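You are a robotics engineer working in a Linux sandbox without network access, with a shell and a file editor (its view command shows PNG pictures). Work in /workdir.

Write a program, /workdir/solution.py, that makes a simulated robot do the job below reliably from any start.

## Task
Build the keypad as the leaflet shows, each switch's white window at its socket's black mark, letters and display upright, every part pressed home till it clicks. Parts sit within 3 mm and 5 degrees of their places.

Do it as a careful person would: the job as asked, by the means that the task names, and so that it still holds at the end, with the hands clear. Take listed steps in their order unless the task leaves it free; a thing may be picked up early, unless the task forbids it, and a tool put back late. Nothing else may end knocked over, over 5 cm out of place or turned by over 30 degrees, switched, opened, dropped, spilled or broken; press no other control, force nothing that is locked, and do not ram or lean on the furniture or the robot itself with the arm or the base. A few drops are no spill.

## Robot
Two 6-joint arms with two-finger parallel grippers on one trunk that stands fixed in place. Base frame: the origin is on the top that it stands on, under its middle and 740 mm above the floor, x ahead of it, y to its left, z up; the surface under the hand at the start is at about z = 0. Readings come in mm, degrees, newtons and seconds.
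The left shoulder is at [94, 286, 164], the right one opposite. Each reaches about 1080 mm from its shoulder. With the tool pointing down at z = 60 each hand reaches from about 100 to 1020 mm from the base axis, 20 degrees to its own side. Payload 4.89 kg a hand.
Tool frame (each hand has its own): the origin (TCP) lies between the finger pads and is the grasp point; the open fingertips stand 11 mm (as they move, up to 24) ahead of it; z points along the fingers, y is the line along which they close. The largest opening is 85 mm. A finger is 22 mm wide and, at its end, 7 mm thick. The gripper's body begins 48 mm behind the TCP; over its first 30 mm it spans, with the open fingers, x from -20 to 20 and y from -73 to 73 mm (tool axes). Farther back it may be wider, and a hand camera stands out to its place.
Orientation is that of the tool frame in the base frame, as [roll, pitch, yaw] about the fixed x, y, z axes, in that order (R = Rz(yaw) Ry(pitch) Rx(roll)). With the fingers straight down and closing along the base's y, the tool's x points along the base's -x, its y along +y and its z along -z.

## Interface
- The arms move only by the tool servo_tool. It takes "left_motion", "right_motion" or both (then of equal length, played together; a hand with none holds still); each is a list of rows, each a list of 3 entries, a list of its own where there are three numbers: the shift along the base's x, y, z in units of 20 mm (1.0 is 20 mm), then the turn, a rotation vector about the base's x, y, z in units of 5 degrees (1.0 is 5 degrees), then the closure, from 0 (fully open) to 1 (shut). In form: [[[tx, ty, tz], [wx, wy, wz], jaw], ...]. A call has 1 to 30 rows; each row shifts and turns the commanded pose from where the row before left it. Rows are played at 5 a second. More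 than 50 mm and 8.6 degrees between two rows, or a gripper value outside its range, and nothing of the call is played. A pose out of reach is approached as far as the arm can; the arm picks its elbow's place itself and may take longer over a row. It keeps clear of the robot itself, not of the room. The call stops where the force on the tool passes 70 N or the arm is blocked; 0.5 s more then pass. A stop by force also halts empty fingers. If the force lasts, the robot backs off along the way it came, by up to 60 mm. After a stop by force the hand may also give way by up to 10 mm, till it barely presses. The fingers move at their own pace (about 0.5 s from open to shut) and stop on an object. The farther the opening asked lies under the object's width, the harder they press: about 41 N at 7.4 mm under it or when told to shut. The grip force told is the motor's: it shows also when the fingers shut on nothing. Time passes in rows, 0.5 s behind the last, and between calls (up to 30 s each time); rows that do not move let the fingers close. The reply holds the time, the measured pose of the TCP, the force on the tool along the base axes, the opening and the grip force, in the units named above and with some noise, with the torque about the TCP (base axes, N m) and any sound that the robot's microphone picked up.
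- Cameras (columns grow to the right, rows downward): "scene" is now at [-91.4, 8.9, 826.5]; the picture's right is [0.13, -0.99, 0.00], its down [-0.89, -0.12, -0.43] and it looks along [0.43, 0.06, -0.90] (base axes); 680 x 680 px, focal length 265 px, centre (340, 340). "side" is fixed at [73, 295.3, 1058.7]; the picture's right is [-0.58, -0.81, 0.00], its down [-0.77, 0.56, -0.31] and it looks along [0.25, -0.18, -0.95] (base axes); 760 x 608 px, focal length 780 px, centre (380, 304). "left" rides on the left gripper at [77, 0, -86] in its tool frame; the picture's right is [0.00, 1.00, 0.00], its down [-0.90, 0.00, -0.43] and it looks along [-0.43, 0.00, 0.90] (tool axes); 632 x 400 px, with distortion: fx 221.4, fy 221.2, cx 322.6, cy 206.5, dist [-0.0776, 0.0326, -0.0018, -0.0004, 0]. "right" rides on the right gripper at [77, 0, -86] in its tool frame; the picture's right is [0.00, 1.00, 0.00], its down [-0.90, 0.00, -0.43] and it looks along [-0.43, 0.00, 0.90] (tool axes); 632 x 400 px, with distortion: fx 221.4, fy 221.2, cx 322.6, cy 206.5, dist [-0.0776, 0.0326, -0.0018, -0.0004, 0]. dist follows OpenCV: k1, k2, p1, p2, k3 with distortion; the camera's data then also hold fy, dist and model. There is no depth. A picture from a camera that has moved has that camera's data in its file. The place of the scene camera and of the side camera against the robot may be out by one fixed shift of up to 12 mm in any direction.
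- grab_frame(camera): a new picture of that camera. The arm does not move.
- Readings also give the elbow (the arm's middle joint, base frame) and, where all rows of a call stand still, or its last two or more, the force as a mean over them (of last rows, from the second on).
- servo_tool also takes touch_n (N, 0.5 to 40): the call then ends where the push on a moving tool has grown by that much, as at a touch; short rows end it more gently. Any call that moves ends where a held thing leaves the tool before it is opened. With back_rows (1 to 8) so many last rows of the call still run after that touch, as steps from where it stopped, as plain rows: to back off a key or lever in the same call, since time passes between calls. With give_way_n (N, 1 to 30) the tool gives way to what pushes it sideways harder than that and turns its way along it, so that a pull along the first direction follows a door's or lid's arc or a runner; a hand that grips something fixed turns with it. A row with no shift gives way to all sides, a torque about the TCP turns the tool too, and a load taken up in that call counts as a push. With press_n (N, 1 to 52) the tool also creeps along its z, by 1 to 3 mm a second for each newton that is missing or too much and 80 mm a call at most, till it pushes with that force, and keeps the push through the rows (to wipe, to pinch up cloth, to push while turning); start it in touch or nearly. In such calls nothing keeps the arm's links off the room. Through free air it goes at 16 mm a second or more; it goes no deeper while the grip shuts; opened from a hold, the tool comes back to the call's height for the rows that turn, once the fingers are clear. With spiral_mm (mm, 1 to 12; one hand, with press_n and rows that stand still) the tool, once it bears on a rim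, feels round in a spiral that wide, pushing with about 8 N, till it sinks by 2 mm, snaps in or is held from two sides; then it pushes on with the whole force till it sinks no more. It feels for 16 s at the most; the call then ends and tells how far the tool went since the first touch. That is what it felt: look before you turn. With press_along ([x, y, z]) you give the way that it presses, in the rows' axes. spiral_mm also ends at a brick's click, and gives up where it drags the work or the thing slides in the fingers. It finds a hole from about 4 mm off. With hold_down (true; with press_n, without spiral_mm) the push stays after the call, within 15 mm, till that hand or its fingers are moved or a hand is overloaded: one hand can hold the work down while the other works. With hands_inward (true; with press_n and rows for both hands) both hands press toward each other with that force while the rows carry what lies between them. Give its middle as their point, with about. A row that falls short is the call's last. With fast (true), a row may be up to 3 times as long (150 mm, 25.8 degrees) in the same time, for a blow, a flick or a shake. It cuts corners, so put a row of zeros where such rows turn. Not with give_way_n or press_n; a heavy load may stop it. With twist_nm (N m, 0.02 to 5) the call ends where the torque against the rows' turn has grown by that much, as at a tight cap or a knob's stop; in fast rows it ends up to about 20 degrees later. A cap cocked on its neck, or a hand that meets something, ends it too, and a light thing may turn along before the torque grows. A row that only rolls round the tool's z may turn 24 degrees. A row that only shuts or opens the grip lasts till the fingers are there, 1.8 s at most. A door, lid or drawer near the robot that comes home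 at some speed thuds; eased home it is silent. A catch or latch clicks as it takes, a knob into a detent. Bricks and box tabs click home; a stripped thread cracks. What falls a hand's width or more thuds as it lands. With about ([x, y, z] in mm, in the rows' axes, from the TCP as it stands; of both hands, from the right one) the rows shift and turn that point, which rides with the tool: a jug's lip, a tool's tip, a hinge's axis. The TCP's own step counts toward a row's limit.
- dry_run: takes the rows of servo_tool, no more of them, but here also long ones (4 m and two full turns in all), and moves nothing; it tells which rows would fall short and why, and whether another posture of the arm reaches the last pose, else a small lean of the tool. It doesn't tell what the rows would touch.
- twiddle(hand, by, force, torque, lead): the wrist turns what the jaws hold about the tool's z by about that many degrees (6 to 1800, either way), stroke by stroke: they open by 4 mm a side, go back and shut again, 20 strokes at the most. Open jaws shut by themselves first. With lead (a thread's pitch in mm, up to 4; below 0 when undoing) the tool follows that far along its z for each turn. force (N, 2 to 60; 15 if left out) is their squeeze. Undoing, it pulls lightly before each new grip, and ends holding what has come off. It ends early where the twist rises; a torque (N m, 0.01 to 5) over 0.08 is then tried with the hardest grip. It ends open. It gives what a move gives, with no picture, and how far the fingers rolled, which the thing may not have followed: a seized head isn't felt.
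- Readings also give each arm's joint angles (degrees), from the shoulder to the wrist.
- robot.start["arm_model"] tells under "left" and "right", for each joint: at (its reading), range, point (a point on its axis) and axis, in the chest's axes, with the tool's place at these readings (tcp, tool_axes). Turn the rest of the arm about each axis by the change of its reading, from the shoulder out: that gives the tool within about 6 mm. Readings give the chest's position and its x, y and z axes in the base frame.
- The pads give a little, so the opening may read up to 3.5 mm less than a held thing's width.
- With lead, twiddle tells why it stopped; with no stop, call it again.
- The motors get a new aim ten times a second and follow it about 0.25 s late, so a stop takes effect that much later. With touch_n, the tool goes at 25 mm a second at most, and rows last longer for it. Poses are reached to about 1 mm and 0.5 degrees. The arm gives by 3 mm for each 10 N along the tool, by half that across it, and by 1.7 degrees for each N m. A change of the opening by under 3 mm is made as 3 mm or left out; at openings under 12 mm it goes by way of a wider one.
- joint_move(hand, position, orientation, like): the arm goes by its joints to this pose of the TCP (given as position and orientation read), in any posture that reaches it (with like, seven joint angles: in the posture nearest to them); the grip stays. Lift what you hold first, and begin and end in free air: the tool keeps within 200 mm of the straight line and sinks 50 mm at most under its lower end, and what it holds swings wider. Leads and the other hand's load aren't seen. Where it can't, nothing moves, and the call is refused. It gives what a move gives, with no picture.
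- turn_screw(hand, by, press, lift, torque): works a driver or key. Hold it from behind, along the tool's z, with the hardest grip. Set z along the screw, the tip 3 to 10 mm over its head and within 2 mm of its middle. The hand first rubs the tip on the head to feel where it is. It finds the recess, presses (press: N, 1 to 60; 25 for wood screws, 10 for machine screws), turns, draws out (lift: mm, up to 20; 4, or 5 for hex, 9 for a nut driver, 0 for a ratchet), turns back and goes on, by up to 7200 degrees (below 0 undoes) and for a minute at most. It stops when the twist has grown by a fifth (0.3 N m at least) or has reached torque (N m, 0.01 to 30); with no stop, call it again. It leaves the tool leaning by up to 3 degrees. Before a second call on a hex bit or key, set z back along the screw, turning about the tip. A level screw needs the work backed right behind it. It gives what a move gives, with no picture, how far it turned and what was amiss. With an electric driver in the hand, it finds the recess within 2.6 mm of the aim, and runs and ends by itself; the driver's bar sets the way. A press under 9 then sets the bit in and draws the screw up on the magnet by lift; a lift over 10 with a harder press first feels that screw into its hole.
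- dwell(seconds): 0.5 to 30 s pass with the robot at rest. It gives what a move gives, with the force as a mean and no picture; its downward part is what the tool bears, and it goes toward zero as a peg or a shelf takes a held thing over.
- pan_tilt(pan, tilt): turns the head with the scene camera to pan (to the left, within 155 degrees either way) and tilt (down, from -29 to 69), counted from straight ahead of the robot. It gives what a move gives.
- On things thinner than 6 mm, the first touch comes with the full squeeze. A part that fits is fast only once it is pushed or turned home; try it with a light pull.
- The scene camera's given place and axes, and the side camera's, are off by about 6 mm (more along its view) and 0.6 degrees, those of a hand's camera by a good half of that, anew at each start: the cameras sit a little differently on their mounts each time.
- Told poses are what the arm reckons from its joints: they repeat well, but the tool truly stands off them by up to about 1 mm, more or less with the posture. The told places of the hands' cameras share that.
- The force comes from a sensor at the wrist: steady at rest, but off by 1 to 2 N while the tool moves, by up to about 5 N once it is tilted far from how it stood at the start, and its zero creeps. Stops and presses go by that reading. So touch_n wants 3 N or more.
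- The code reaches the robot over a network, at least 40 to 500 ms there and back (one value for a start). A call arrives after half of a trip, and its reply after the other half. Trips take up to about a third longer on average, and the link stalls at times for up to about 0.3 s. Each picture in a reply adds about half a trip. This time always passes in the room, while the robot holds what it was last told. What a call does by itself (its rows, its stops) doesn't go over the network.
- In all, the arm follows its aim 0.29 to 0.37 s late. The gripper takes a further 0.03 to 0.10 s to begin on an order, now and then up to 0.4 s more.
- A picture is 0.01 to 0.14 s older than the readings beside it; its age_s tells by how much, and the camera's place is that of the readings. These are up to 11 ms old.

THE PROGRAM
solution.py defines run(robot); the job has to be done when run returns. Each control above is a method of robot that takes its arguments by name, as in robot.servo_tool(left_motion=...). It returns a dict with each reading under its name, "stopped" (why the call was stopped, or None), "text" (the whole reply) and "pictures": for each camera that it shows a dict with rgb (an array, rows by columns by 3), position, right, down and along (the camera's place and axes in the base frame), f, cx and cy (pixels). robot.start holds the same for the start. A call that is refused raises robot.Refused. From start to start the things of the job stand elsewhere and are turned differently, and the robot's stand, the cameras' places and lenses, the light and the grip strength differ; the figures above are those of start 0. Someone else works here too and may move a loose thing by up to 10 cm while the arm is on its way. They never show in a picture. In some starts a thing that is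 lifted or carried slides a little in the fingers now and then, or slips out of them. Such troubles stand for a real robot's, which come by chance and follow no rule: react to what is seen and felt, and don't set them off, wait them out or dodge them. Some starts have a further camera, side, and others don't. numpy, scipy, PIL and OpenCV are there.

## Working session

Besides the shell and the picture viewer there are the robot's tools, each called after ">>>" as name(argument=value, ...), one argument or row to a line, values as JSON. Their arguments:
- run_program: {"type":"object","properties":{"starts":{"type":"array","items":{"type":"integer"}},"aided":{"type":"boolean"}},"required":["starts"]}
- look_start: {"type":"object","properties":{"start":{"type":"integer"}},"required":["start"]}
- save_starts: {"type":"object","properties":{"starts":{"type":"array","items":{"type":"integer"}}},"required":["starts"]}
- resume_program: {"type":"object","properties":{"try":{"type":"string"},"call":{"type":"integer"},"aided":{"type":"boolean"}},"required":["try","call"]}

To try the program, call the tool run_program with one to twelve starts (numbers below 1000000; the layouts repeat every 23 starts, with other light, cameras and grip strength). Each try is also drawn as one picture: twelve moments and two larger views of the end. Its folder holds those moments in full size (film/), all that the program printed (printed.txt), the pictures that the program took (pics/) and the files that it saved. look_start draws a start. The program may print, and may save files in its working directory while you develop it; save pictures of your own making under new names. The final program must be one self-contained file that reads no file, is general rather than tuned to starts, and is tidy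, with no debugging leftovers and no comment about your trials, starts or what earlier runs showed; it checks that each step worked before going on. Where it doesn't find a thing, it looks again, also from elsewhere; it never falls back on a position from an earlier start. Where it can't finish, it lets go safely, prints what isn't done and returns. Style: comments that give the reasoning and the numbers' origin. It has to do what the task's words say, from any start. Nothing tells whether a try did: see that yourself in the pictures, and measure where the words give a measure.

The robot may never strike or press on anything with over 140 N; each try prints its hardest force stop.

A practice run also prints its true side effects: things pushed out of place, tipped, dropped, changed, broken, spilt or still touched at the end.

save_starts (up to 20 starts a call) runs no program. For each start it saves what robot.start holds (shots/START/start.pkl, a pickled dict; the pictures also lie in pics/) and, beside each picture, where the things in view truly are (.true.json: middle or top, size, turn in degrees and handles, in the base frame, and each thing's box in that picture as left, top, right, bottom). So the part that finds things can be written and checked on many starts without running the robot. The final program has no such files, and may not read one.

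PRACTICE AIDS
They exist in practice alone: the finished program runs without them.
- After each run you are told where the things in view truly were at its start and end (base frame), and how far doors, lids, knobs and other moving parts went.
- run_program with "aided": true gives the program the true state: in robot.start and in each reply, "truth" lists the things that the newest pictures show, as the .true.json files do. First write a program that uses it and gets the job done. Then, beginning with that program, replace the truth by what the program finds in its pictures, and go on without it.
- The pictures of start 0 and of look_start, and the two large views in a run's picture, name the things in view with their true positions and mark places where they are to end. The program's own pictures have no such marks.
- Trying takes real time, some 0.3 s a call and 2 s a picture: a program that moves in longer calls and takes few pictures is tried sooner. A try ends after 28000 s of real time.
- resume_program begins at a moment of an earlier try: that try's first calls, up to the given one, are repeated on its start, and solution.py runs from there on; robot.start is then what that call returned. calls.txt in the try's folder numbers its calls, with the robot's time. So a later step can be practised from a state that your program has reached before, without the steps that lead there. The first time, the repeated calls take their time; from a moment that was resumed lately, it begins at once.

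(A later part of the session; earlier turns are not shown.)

View /workdir/tmp/a.png

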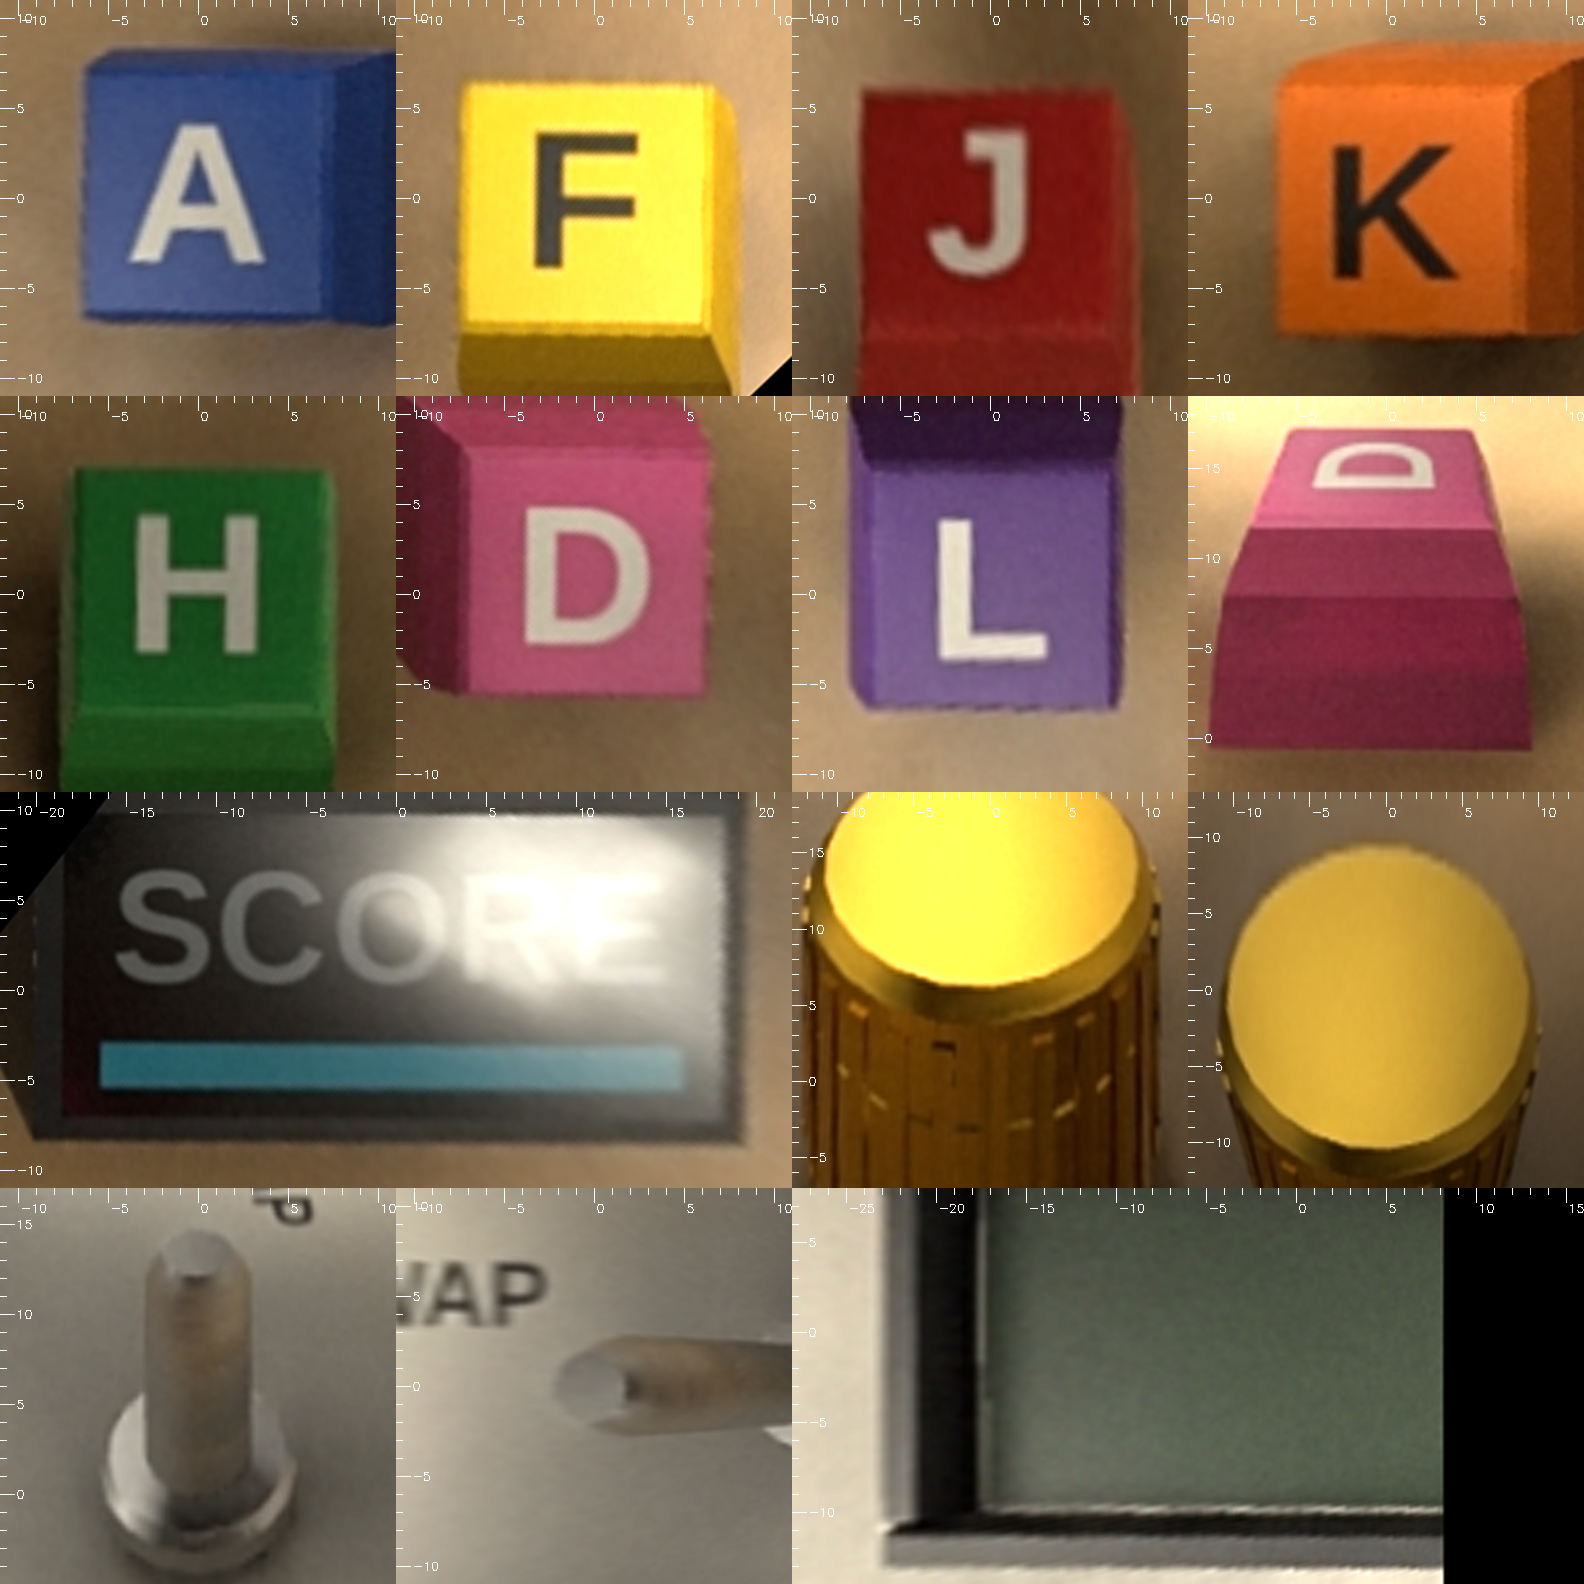

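>>> resume_program(
  try="009_start0",
  call=99,
)

```text
start 0: the program ran to its end; ended at 379 s after 119 calls; force stops 2, the hardest at 174 N; side effects: none; picture: runs/011_start0/film.png
truly, at the start (base frame, mm): keypad case middle [287.0, 22.0, 18.0], turned -97.0 degrees; key switch middle [468.0, 333.0, 9.0], turned -165.0 degrees; key switch middle [247.0, 447.0, 9.0], turned -139.0 degrees; key switch middle [337.0, 383.0, 9.0], turned -139.0 degrees; key switch middle [374.0, 218.0, 15.0], turned -64.0 degrees; key switch middle [357.0, 465.0, 9.0], turned 24.0 degrees; score display middle [398.0, -28.0, 6.0], turned 128.0 degrees; tall keycap middle [376.0, -368.0, 6.0], turned 51.0 degrees; tall keycap middle [93.0, -243.0, 6.0], turned -40.0 degrees; tall keycap middle [189.0, 7.0, 6.0], turned 138.0 degrees; tall keycap middle [304.0, -260.0, 6.0], turned 76.0 degrees; tall keycap middle [539.0, -240.0, 6.0], turned -153.0 degrees; tall keycap middle [304.0, -300.0, 6.0], turned 132.0 degrees; tall keycap middle [236.0, -279.0, 6.0], turned 11.0 degrees; tall keycap middle [103.0, -61.0, 6.0], turned -8.0 degrees; volume knob middle [416.0, 50.0, 8.0], turned 14.0 degrees
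truly, at the end (base frame, mm): keypad case middle [286.0, 19.0, 18.0], turned -97.0 degrees; key switch middle [277.0, 102.0, 23.0], turned -97.0 degrees; key switch middle [247.0, 447.0, 9.0], turned -139.0 degrees; key switch middle [337.0, 383.0, 9.0], turned -139.0 degrees; key switch middle [167.0, 240.0, 9.0], turned -48.0 degrees; key switch middle [150.0, 319.0, 9.0], turned -55.0 degrees; key switch middle [374.0, 218.0, 15.0], turned -64.0 degrees; key switch middle [36.0, 295.0, 9.0], turned 113.0 degrees; key switch middle [357.0, 465.0, 9.0], turned 24.0 degrees; score display middle [309.0, 16.0, 29.0], turned -98.0 degrees; tall keycap middle [376.0, -368.0, 6.0], turned 51.0 degrees; tall keycap middle [93.0, -243.0, 6.0], turned -40.0 degrees; tall keycap middle [189.0, 7.0, 6.0], turned 138.0 degrees; tall keycap middle [277.0, 102.0, 34.0], turned -97.0 degrees; tall keycap middle [539.0, -240.0, 6.0], turned -153.0 degrees; tall keycap middle [304.0, -300.0, 6.0], turned 132.0 degrees
```

```bash
cd /workdir; R=$(ls -d runs/* | tail -1); cat $R/log.txt | cut -c1-330; python3 -c "
import pickle,cv2,numpy as np
o=pickle.load(open('$R/out.pkl','rb'))
ims=[]
for i,r in enumerate(o):
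    im=list(r['pictures'].values())[0]['rgb'][...,::-1]
    if r['tag'] in('room','S'): im=im.copy()
    elif r['tag']=='head': im=cv2.resize(im,(400,400)); im=np.hstack([im,np.zeros((400,232,3),np.uint8)])
    else: continue
    cv2.putText(im,'%d %s'%(i,r['tag']),(3,15),0,.5,(255,255,255)); ims.append(im)
while len(ims)%3: ims.append(ims[0]*0)
cv2.imwrite('tmp/a.png',np.vstack([np.hstack(ims[k:k+3]) for k in range(0,len(ims),3)]))
"
```

```text
cap touch [-0.01  0.07  0.9 ] F [0.19 0.12 0.5 ] w 17.2 ['stopped in row 10 (right hand): touch']
    press 20 [-0.32  0.14  0.7 ] F [ 3.13 -3.34 19.5 ] w 17.2 []
    press 35 [-0.24  0.25 -0.3 ] F [ 7.78 -7.5  35.5 ] w 17.2 ['heard: snap']
    press 50 [-0.45  0.32 -0.4 ] F [11.37 -9.68 51.  ] w 17.2 []
after [-0.55  0.31 -0.3 ] F [11.59 -9.86 51.6 ] w 17.2 []
disp touch [0.04 0.44 2.1 ] F [0.2  0.02 0.1 ] w 19.9 ['stopped in row 9 (right hand): touch']
    press 20 [0.04 0.44 2.  ] F [ 1.42 -1.74 19.5 ] w 19.9 []
    press 35 [0.04 0.44 2.  ] F [ 0.64 -1.94 33.7 ] w 19.9 []
    press 50 [0.04 0.44 1.9 ] F [ 3.63 -1.67 51.5 ] w 19.9 []
after [0.04 0.44 1.9 ] F [ 3.77 -1.95 51.3 ] w 19.9 []
knob touch [ 1.21 -0.64 10.1 ] F [0.93 0.62 0.7 ] w 21.6 ['stopped in row 8 (right hand): touch']
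    press 20 [-3.9  -0.06 -1.7 ] F [-1.08  0.57  0.1 ] w 21.2 ['the right tool went since the first touch: [1.3, 5.0, -11.8]', 'heard: snap', 'stopped in row 5 (right hand): it sank and bears again, or is held from two sides; the commanded pose is now the measured one']
    press 35 [-3.46 -0.31 -3.7 ] F [-0.95  4.42  2.9 ] w 21.2 ['stops so far: 1, the hardest at 174 N', 'stopped in row 5 (right hand): the force on the tool passed its limit at 174 N (the readings are from after the stop); the commanded pose is now the measured one']
    press 50 [-3.19 -0.88 -3.7 ] F [ 0.1   0.82 -0.2 ] w 21.2 ['heard: pop', 'stops so far: 2, the hardest at 174 N', 'stopped in row 3 (right hand): the force on the tool passed its limit at 128 N (the readings are from after the stop); the commanded pose is now the measured one']
after [-2.56 -1.1  -2.9 ] F [ 2.95 -1.85  4.7 ] w 21.2 ['stops so far: 2, the hardest at 174 N']
SHORT 357.9 [162.6, -192.3, 148.3] [-178.1, 15.2, 77.3] F [1.6, -1.1, -1.1] w 85.3 0.0 None ['left hand out of reach, approached as far as the arm can: row 4 (row 4: the arm would meet the other arm; short by 39.0 mm and 6.0 degrees)', 'stops so far: 2, the hardest at 174 N']
SHORT 359.1 [162.8, -192.3, 148.5] [-178.1, 15.2, 77.3] F [1.6, -1.1, -0.8] w 85.3 0.2 None ['left hand out of reach, approached as far as the arm can: row 1 (row 1: the arm would meet the other arm; short by 39.0 mm and 5.0 degrees)', 'stops so far: 2, the hardest at 174 N']
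SHORT 360.8 [162.8, -192.3, 148.5] [-178.1, 15.2, 77.3] F [1.7, -0.8, -1.0] w 85.3 0.1 None ['left hand out of reach, approached as far as the arm can: row 1 (row 1: the arm would meet the other arm; short by 43.0 mm and 6.0 degrees)', 'stops so far: 2, the hardest at 174 N']
```

```bash
cd /workdir && ls dev tmp runs shots | head -120
```

```text
dev:
base.py
cam.py
case0.py
case1.py
case1L.py
e1.py
e2.py
e3.py
e4.py
e5.py
e6.py
leaf.py
sheet.py
top.py
w2.py
wire.py

runs:
003_start0
004_start0
005_start0
006_start0
007_start0
008_start0
009_start0
010_start0
011_start0

shots:
0
1
10
11
12
13
14
15
16
17
18
19
2
20
21
22
3
4
5
6
7
8
9

tmp:
a.png
cal0.pkl
cal0L.pkl
side0.png
side1.png
side2.png
```

View /workdir/tmp/a.png

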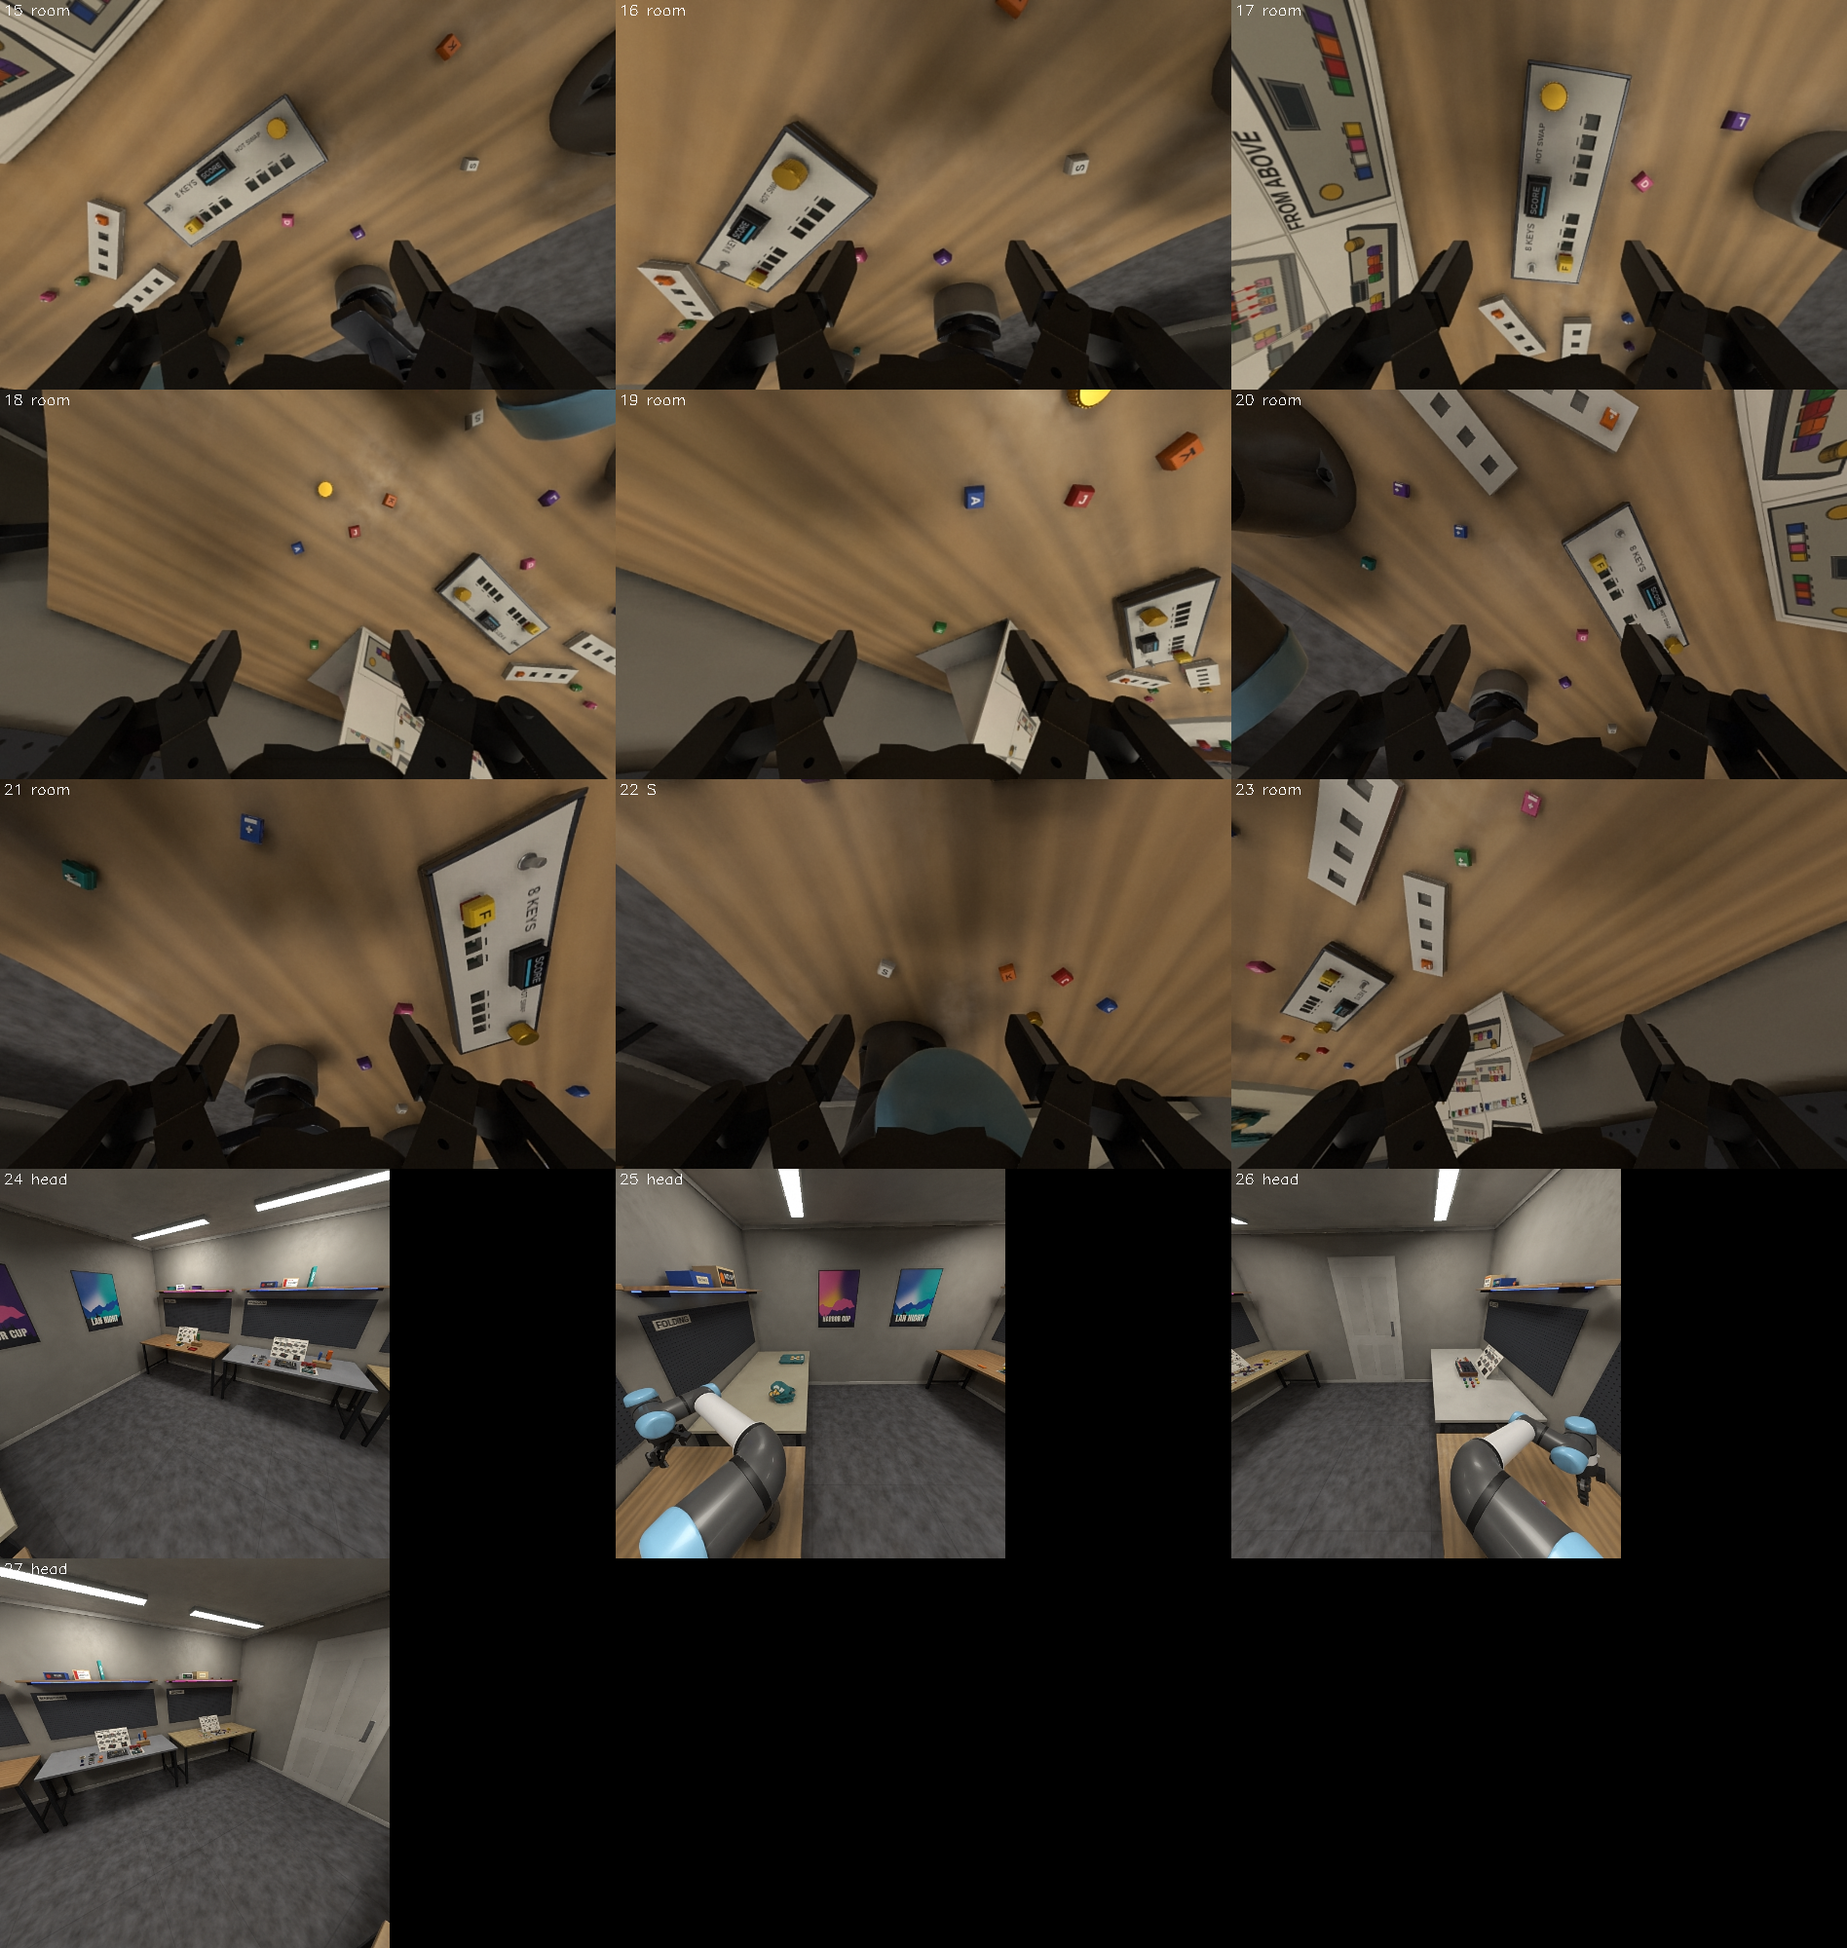

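```bash
cd /workdir && cat dev/base.py dev/cam.py dev/case1.py dev/wire.py dev/sheet.py
```

```text
import numpy as np, pickle, cv2
from scipy.spatial.transform import Rotation as Rot
np.set_printoptions(precision=2,suppress=True,linewidth=160)
def Rm(rpy): return Rot.from_euler('xyz', rpy, degrees=True).as_matrix()
def RZ(a): return Rot.from_euler('z', a, degrees=True).as_matrix()
def RY(a): return Rot.from_euler('y', a, degrees=True).as_matrix()
def RX(a): return Rot.from_euler('x', a, degrees=True).as_matrix()
def down(yaw): return RZ(yaw) @ np.diag([-1.,1,-1])
LOG=open('log.txt','w',buffering=1)
import builtins
def print(*a): builtins.print(*a,file=LOG)
class A:
    def __init__(s, robot):
        s.r=robot; s.last=robot.start; s.jaw={'left':0.,'right':0.}; s.out=[]
        s.cmd={h:s.pose(h) for h in ('left','right')}
    def pose(s,hand): return np.array(s.last[hand+'_position']), Rm(s.last[hand+'_orientation'])
    def rows(s,hand,p,R,step=45,hold=0):
        p0,R0=s.cmd[hand]
        d=np.array(p)-p0; w=Rot.from_matrix(R@R0.T).as_rotvec(degrees=True)
        n=int(max(1,np.ceil(np.linalg.norm(d)/step),np.ceil(np.linalg.norm(w)/8)))
        return [[list(d/n/20),list(w/n/5),s.jaw[hand]] for i in range(n)]+[[[0,0,0],[0,0,0],s.jaw[hand]]]*hold
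    def play(s,hand,rows,**kw):
        while rows:
            s.last=s.r.servo_tool(**{hand+'_motion':rows[:30]},**kw)
            p,R=s.cmd[hand]
            for t,w,j in rows[:30]: p=p+20*np.array(t); R=Rot.from_rotvec(5*np.array(w),degrees=True).as_matrix()@R
            s.cmd[hand]=(p,R); rows=rows[30:]
            if 'out of reach' in s.last['text']: s.show(hand,'SHORT')
            if s.last['stopped'] or 'press_n' in kw or 'out of reach' in s.last['text']: s.cmd[hand]=s.pose(hand); break
        return s.last
    def move(s, hand, p, R, step=45, hold=0, **kw):
        return s.play(hand,s.rows(hand,p,R,step,hold),**kw)
    def rel(s,hand,d,n=1,hold=0,**kw):
        return s.play(hand,[[list(np.array(d)/n/20),[0,0,0],s.jaw[hand]]]*n+[[[0,0,0],[0,0,0],s.jaw[hand]]]*hold,**kw)
    def grip(s,hand,w):
        s.jaw[hand]=float(np.clip(1-w/85,0,1)); return s.rel(hand,[0,0,0],1,hold=2)
    def show(s,hand,tag=''):
        l=s.last
        std=('time_s','left_','right_','chest','head pan')
        print(tag,l['time_s'],l[hand+'_position'],l[hand+'_orientation'],'F',l[hand+'_ft_force'],'w',l[hand+'_grip_width'],l[hand+'_grip_force'],l['stopped'],[x for x in l['text'].split('\n') if not x.startswith(std) and 'joints allow' not in x])
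    def pic(s,c,tag=''):
        r=s.r.grab_frame(camera=c); r=dict(r); r['tag']=tag; r['state']={k:v for k,v in s.last.items() if k!='pictures'}; s.out.append(r); return r
    def save(s): pickle.dump(s.out,open('out.pkl','wb'))
    def err(s,hand):
        p,R=s.pose(hand); return np.r_[p-s.cmd[hand][0],Rot.from_matrix(R@s.cmd[hand][1].T).as_rotvec(degrees=True)]
    def settle(s,hand,p,R,tol=.2,tries=5):
        p=np.array(p,float); s.move(hand,p+[0,0,3],R)
        for k in range(tries):
            q,Q=s.pose(hand); e=q-p-[0,0,3 if k==0 else 0]
            if k and np.hypot(*e[:2])<tol: break
            if k: s.play(hand,[[list((np.array([0,0,3])-e)/20),[0,0,0],s.jaw[hand]],[[0,0,0],[0,0,0],s.jaw[hand]],[[0,0,-.15],[0,0,0],s.jaw[hand]],[[0,0,0],[0,0,0],s.jaw[hand]]])
            else: s.rel(hand,np.array([0,0,-3])-e,hold=1)
        return k,s.pose(hand)[0]-p
    def brief(s,hand,tag,ref=np.zeros(3),Rr=np.eye(3)):
        l=s.last; std=('time_s','left_','right_','chest','head pan')
        print(tag,(s.pose(hand)[0]-ref)@Rr,'F',np.array(l[hand+'_ft_force'])@Rr,'w',l[hand+'_grip_width'],[x.replace('the force on the tool changed by as much as was asked; the commanded pose now lies on the row\'s line, as far along as the tool got','touch')[:200] for x in l['text'].split('\n') if not x.startswith(std) and 'joints allow' not in x])
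    def near(a,hand,p,yaw,tag,pitch=-35,back=35,z=62):
        R=RZ(yaw)@RY(pitch)@down(0)
        cam=np.array([p[0],p[1],0])+RZ(yaw)@[-back,0,z]
        t=cam-R@[77,0,-86]
        a.move(hand,t+[0,0,50],R); a.move(hand,t,R,hold=2); a.pic(hand,tag); a.move(hand,t+[0,0,50],R)
import numpy as np, cv2, json, pickle
class Cam:
    def __init__(s,p):
        s.p=p; s.C=np.array(p['position'],float)
        s.R=np.array([p['right'],p['down'],p['along']],float)
        s.K=np.array([[p['f'],0,p['cx']],[0,p.get('fy',p['f']),p['cy']],[0,0,1.]])
        s.D=np.array(p.get('dist',[0]*5),float)
    def ray(s,uv):
        uv=np.array(uv,float).reshape(-1,1,2)
        n=cv2.undistortPointsIter(uv,s.K,s.D,None,None,(3,30,1e-9)).reshape(-1,2)
        return np.c_[n,np.ones(len(n))]@s.R
    def hit(s,uv,z):
        d=s.ray(uv); return s.C+d*((z-s.C[2])/d[:,2])[:,None]
    def proj(s,P):
        P=np.array(P,float); sh=P.shape[:-1]
        q=(P.reshape(-1,3)-s.C)@s.R.T
        x=q[:,0]/q[:,2]; y=q[:,1]/q[:,2]; r2=x*x+y*y
        k1,k2,p1,p2,k3=s.D
        f=1+k1*r2+k2*r2*r2+k3*r2**3
        u=x*f+2*p1*x*y+p2*(r2+2*x*x); v=y*f+p1*(r2+2*y*y)+2*p2*x*y
        return np.stack([s.K[0,0]*u+s.K[0,2],s.K[1,1]*v+s.K[1,2]],-1).reshape(*sh,2)
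def tri(cams,uvs):
    A=np.zeros((3,3));b=np.zeros(3)
    for c,uv in zip(cams,uvs):
        d=c.ray(uv)[0]; d/=np.linalg.norm(d); M=np.eye(3)-np.outer(d,d); A+=M;b+=M@c.C
    return np.linalg.solve(A,b)
import sys; sys.path.insert(0,'dev')
from cam import *
from scipy.optimize import least_squares
from scipy.ndimage import map_coordinates, gaussian_filter1d
from scipy.spatial.transform import Rotation as Rot
np.set_printoptions(precision=2,suppress=True,linewidth=160)
o=pickle.load(open('runs/007_start0/out.pkl','rb'))[:14]
pics=[r['pictures']['right'] for r in o]
def camx(p,he,dk=np.zeros(3)):
    c=Cam(p); c.C=c.C+he[:3]@c.R+dk; c.R=Rot.from_rotvec(he[3:],degrees=True).as_matrix()@c.R; return c
def edges(g):
    u0,pitch,v0,h,px,py,z=g
    P=[];N=[];ids=[]
    t=np.linspace(-4,4,5)
    for k,u in enumerate([-u0-3*pitch,-u0-2*pitch,-u0-pitch,-u0,u0,u0+pitch,u0+2*pitch,u0+3*pitch]):
        for n in [(1,0),(-1,0),(0,1),(0,-1)]:
            for s in t:
                P.append((u+n[0]*h+n[1]*s,v0+n[1]*h+n[0]*s,z));N.append((*n,0));ids.append(0)
    for s in np.linspace(-115,115,30):
        for n in (1,-1): P.append((s,n*py,z));N.append((0,-n,0));ids.append(1)
    for s in np.linspace(-38,38,12):
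        for n in (1,-1): P.append((n*px,s,z));N.append((-n,0,0));ids.append(1)
    return np.array(P),np.array(N,float),np.array(ids)
def W(P,c):
    a=np.radians(c[2]); R=np.array([[np.cos(a),-np.sin(a),0],[np.sin(a),np.cos(a),0],[0,0,1]]); return P@R.T+[c[0],c[1],0]
x=np.r_[np.zeros(6),287,22,-97,24,19.05,-19,7,122,43,22,np.zeros(3*len(pics))]
for it,reach in enumerate([5,3,2,2]):
    obs=[]
    for i,p in enumerate(pics):
        c=camx(p,x[:6],x[16+3*i:19+3*i]); P,N,ids=edges(x[9:16])
        uv=c.proj(W(P,x[6:9])); T=np.cross(N,[0,0,1]); t=c.proj(W(P+T*.1,x[6:9]))-uv; n=np.c_[-t[:,1],t[:,0]]; n/=np.linalg.norm(n,axis=1)[:,None]
        n*=np.sign(np.sum(n*(c.proj(W(P+N*.1,x[6:9]))-uv),1))[:,None]
        s=np.arange(-reach,reach+.01,.25); q=uv[:,None]+s[:,None]*n[:,None]
        g=p['rgb'].astype(float).mean(2)
        pr=map_coordinates(g,[q[...,1],q[...,0]],order=3,mode='nearest'); d=gaussian_filter1d(pr,2,axis=1,order=1)*4
        k=d[:,1:-1].argmax(1)+1; r=np.arange(len(k)); a,b,cc=d[r,k-1],d[r,k],d[r,k+1]
        off=s[k]+.25*.5*(a-cc)/np.minimum(a-2*b+cc,-1e-6)
        ok=(b>15)&(uv[:,0]>5)&(uv[:,0]<627)&(uv[:,1]>5)&(uv[:,1]<395)&(np.abs(off)<reach-.3)
        obs.append((ok,uv+off[:,None]*n,n))
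    def f(x):
        P,N,ids=edges(x[9:16]); out=[]
        for i,p in enumerate(pics):
            ok,m,n=obs[i]; c=camx(p,x[:6],x[16+3*i:19+3*i])
            out.append(np.sum((c.proj(W(P,x[6:9]))-m)*n,1)[ok])
        return np.r_[np.concatenate(out),x[16:]*.5]
    r=least_squares(f,x,loss='soft_l1',f_scale=.3); x=r.x
    print(it,x[:6],x[6:9],x[9:16],np.median(np.abs(r.fun)),len(r.fun))
print(x[16:].reshape(-1,3))
pickle.dump(x,open('tmp/cal0.pkl','wb'))
for i in (0,5,9,11):
    s=o[i]['state']; R=Rot.from_euler('xyz',s['right_orientation'],degrees=True).as_matrix(); p=pics[i]
    print((np.array(p['position'])-s['right_position'])@R, np.array(p['along'])@R*100,np.array(p['right'])@R*100)
import sys; sys.path.insert(0,'dev')
from cam import *
from scipy.spatial.transform import Rotation as Rot
np.set_printoptions(precision=2,suppress=True,linewidth=160)
o=pickle.load(open('runs/008_start0/out.pkl','rb'))
HE={'right':pickle.load(open('tmp/cal0.pkl','rb'))[:6],'left':pickle.load(open('tmp/cal0L.pkl','rb'))[:6]}
def cam(i,o=o):
    (h,p),=o[i]['pictures'].items(); he=HE[h]
    c=Cam(p); c.C=c.C+he[:3]@c.R; c.R=Rot.from_rotvec(he[3:],degrees=True).as_matrix()@c.R; return c
def RZ(a): return Rot.from_euler('z',a,degrees=True).as_matrix()
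def plane(i,O,eu,ev,ur,vr,s=20,g=1.6,o=o):
    U,V=np.meshgrid(np.arange(ur[0],ur[1],1/s),np.arange(vr[1],vr[0],-1/s)); c=cam(i,o)
    uv=c.proj(np.array(O)+U[...,None]*np.array(eu)+V[...,None]*np.array(ev)).astype(np.float32)
    im=np.clip(cv2.remap(c.p['rgb'],uv[...,0],uv[...,1],cv2.INTER_CUBIC)*float(g),0,255).astype(np.uint8)[...,::-1].copy()
    for u in range(int(ur[0])+1,int(ur[1])):
        x=int((u-ur[0])*s); cv2.line(im,(x,0),(x,14 if u%5==0 else 6),(255,255,255))
        if u%5==0: cv2.putText(im,str(u),(x+2,24),0,.4,(255,255,255))
    for v in range(int(vr[0])+1,int(vr[1])):
        y=int((vr[1]-v)*s); cv2.line(im,(0,y),(14 if v%5==0 else 6,y),(255,255,255))
        if v%5==0: cv2.putText(im,str(v),(16,y+4),0,.4,(255,255,255))
    return im
if __name__=='__main__':
    R=RZ(-165); O=np.array([468,333,0.]); ex,ey,ez=R.T
    a=[plane(22,O+7.5*ey*1,-ex,ez,(-12,12),(-2,22),g=2.2),plane(19,O+7.5*ex,ey,ez,(-12,12),(-2,22),g=2.6),plane(19,O,ey,ez,(-12,12),(-2,22),g=2.6)]
    b=[plane(17,O+14.6*ez,ex,ey,(-12,12),(-12,12),g=2),plane(18,O+14.6*ez,ex,ey,(-12,12),(-12,12),g=2),plane(21,O+14.6*ez,ex,ey,(-12,12),(-12,12),g=1.3)]
    cv2.imwrite('tmp/a.png',np.vstack([np.hstack(a),np.hstack(b)]))
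import pickle,cv2,numpy as np,sys
o=pickle.load(open(sys.argv[1]+'/out.pkl','rb'))
ims=[]
for i,r in enumerate(o):
    im=list(r['pictures'].values())[0]['rgb'][::-1,::-1,::-1]
    t=r['tag']
    if t.endswith('under'): im=im[80:400,120:504]
    elif t.endswith(('held','in')): im=im[110:210,249:369]
    elif t.endswith(('done','pre','over')): im=im[120:240,237:381]
    elif t=='FJ': im=im[150:400,160:460]
    else: im=im[240:400,213:405]
    im=np.clip(cv2.resize(im,(288,240),interpolation=cv2.INTER_CUBIC)*1.5,0,255).astype(np.uint8)
    cv2.putText(im,'%d %s'%(i,t),(3,15),0,.5,(255,255,255)); ims.append(im)
while len(ims)%6: ims.append(ims[0]*0)
cv2.imwrite('tmp/a.png',np.vstack([np.hstack(ims[k:k+6]) for k in range(0,len(ims),6)]))
```

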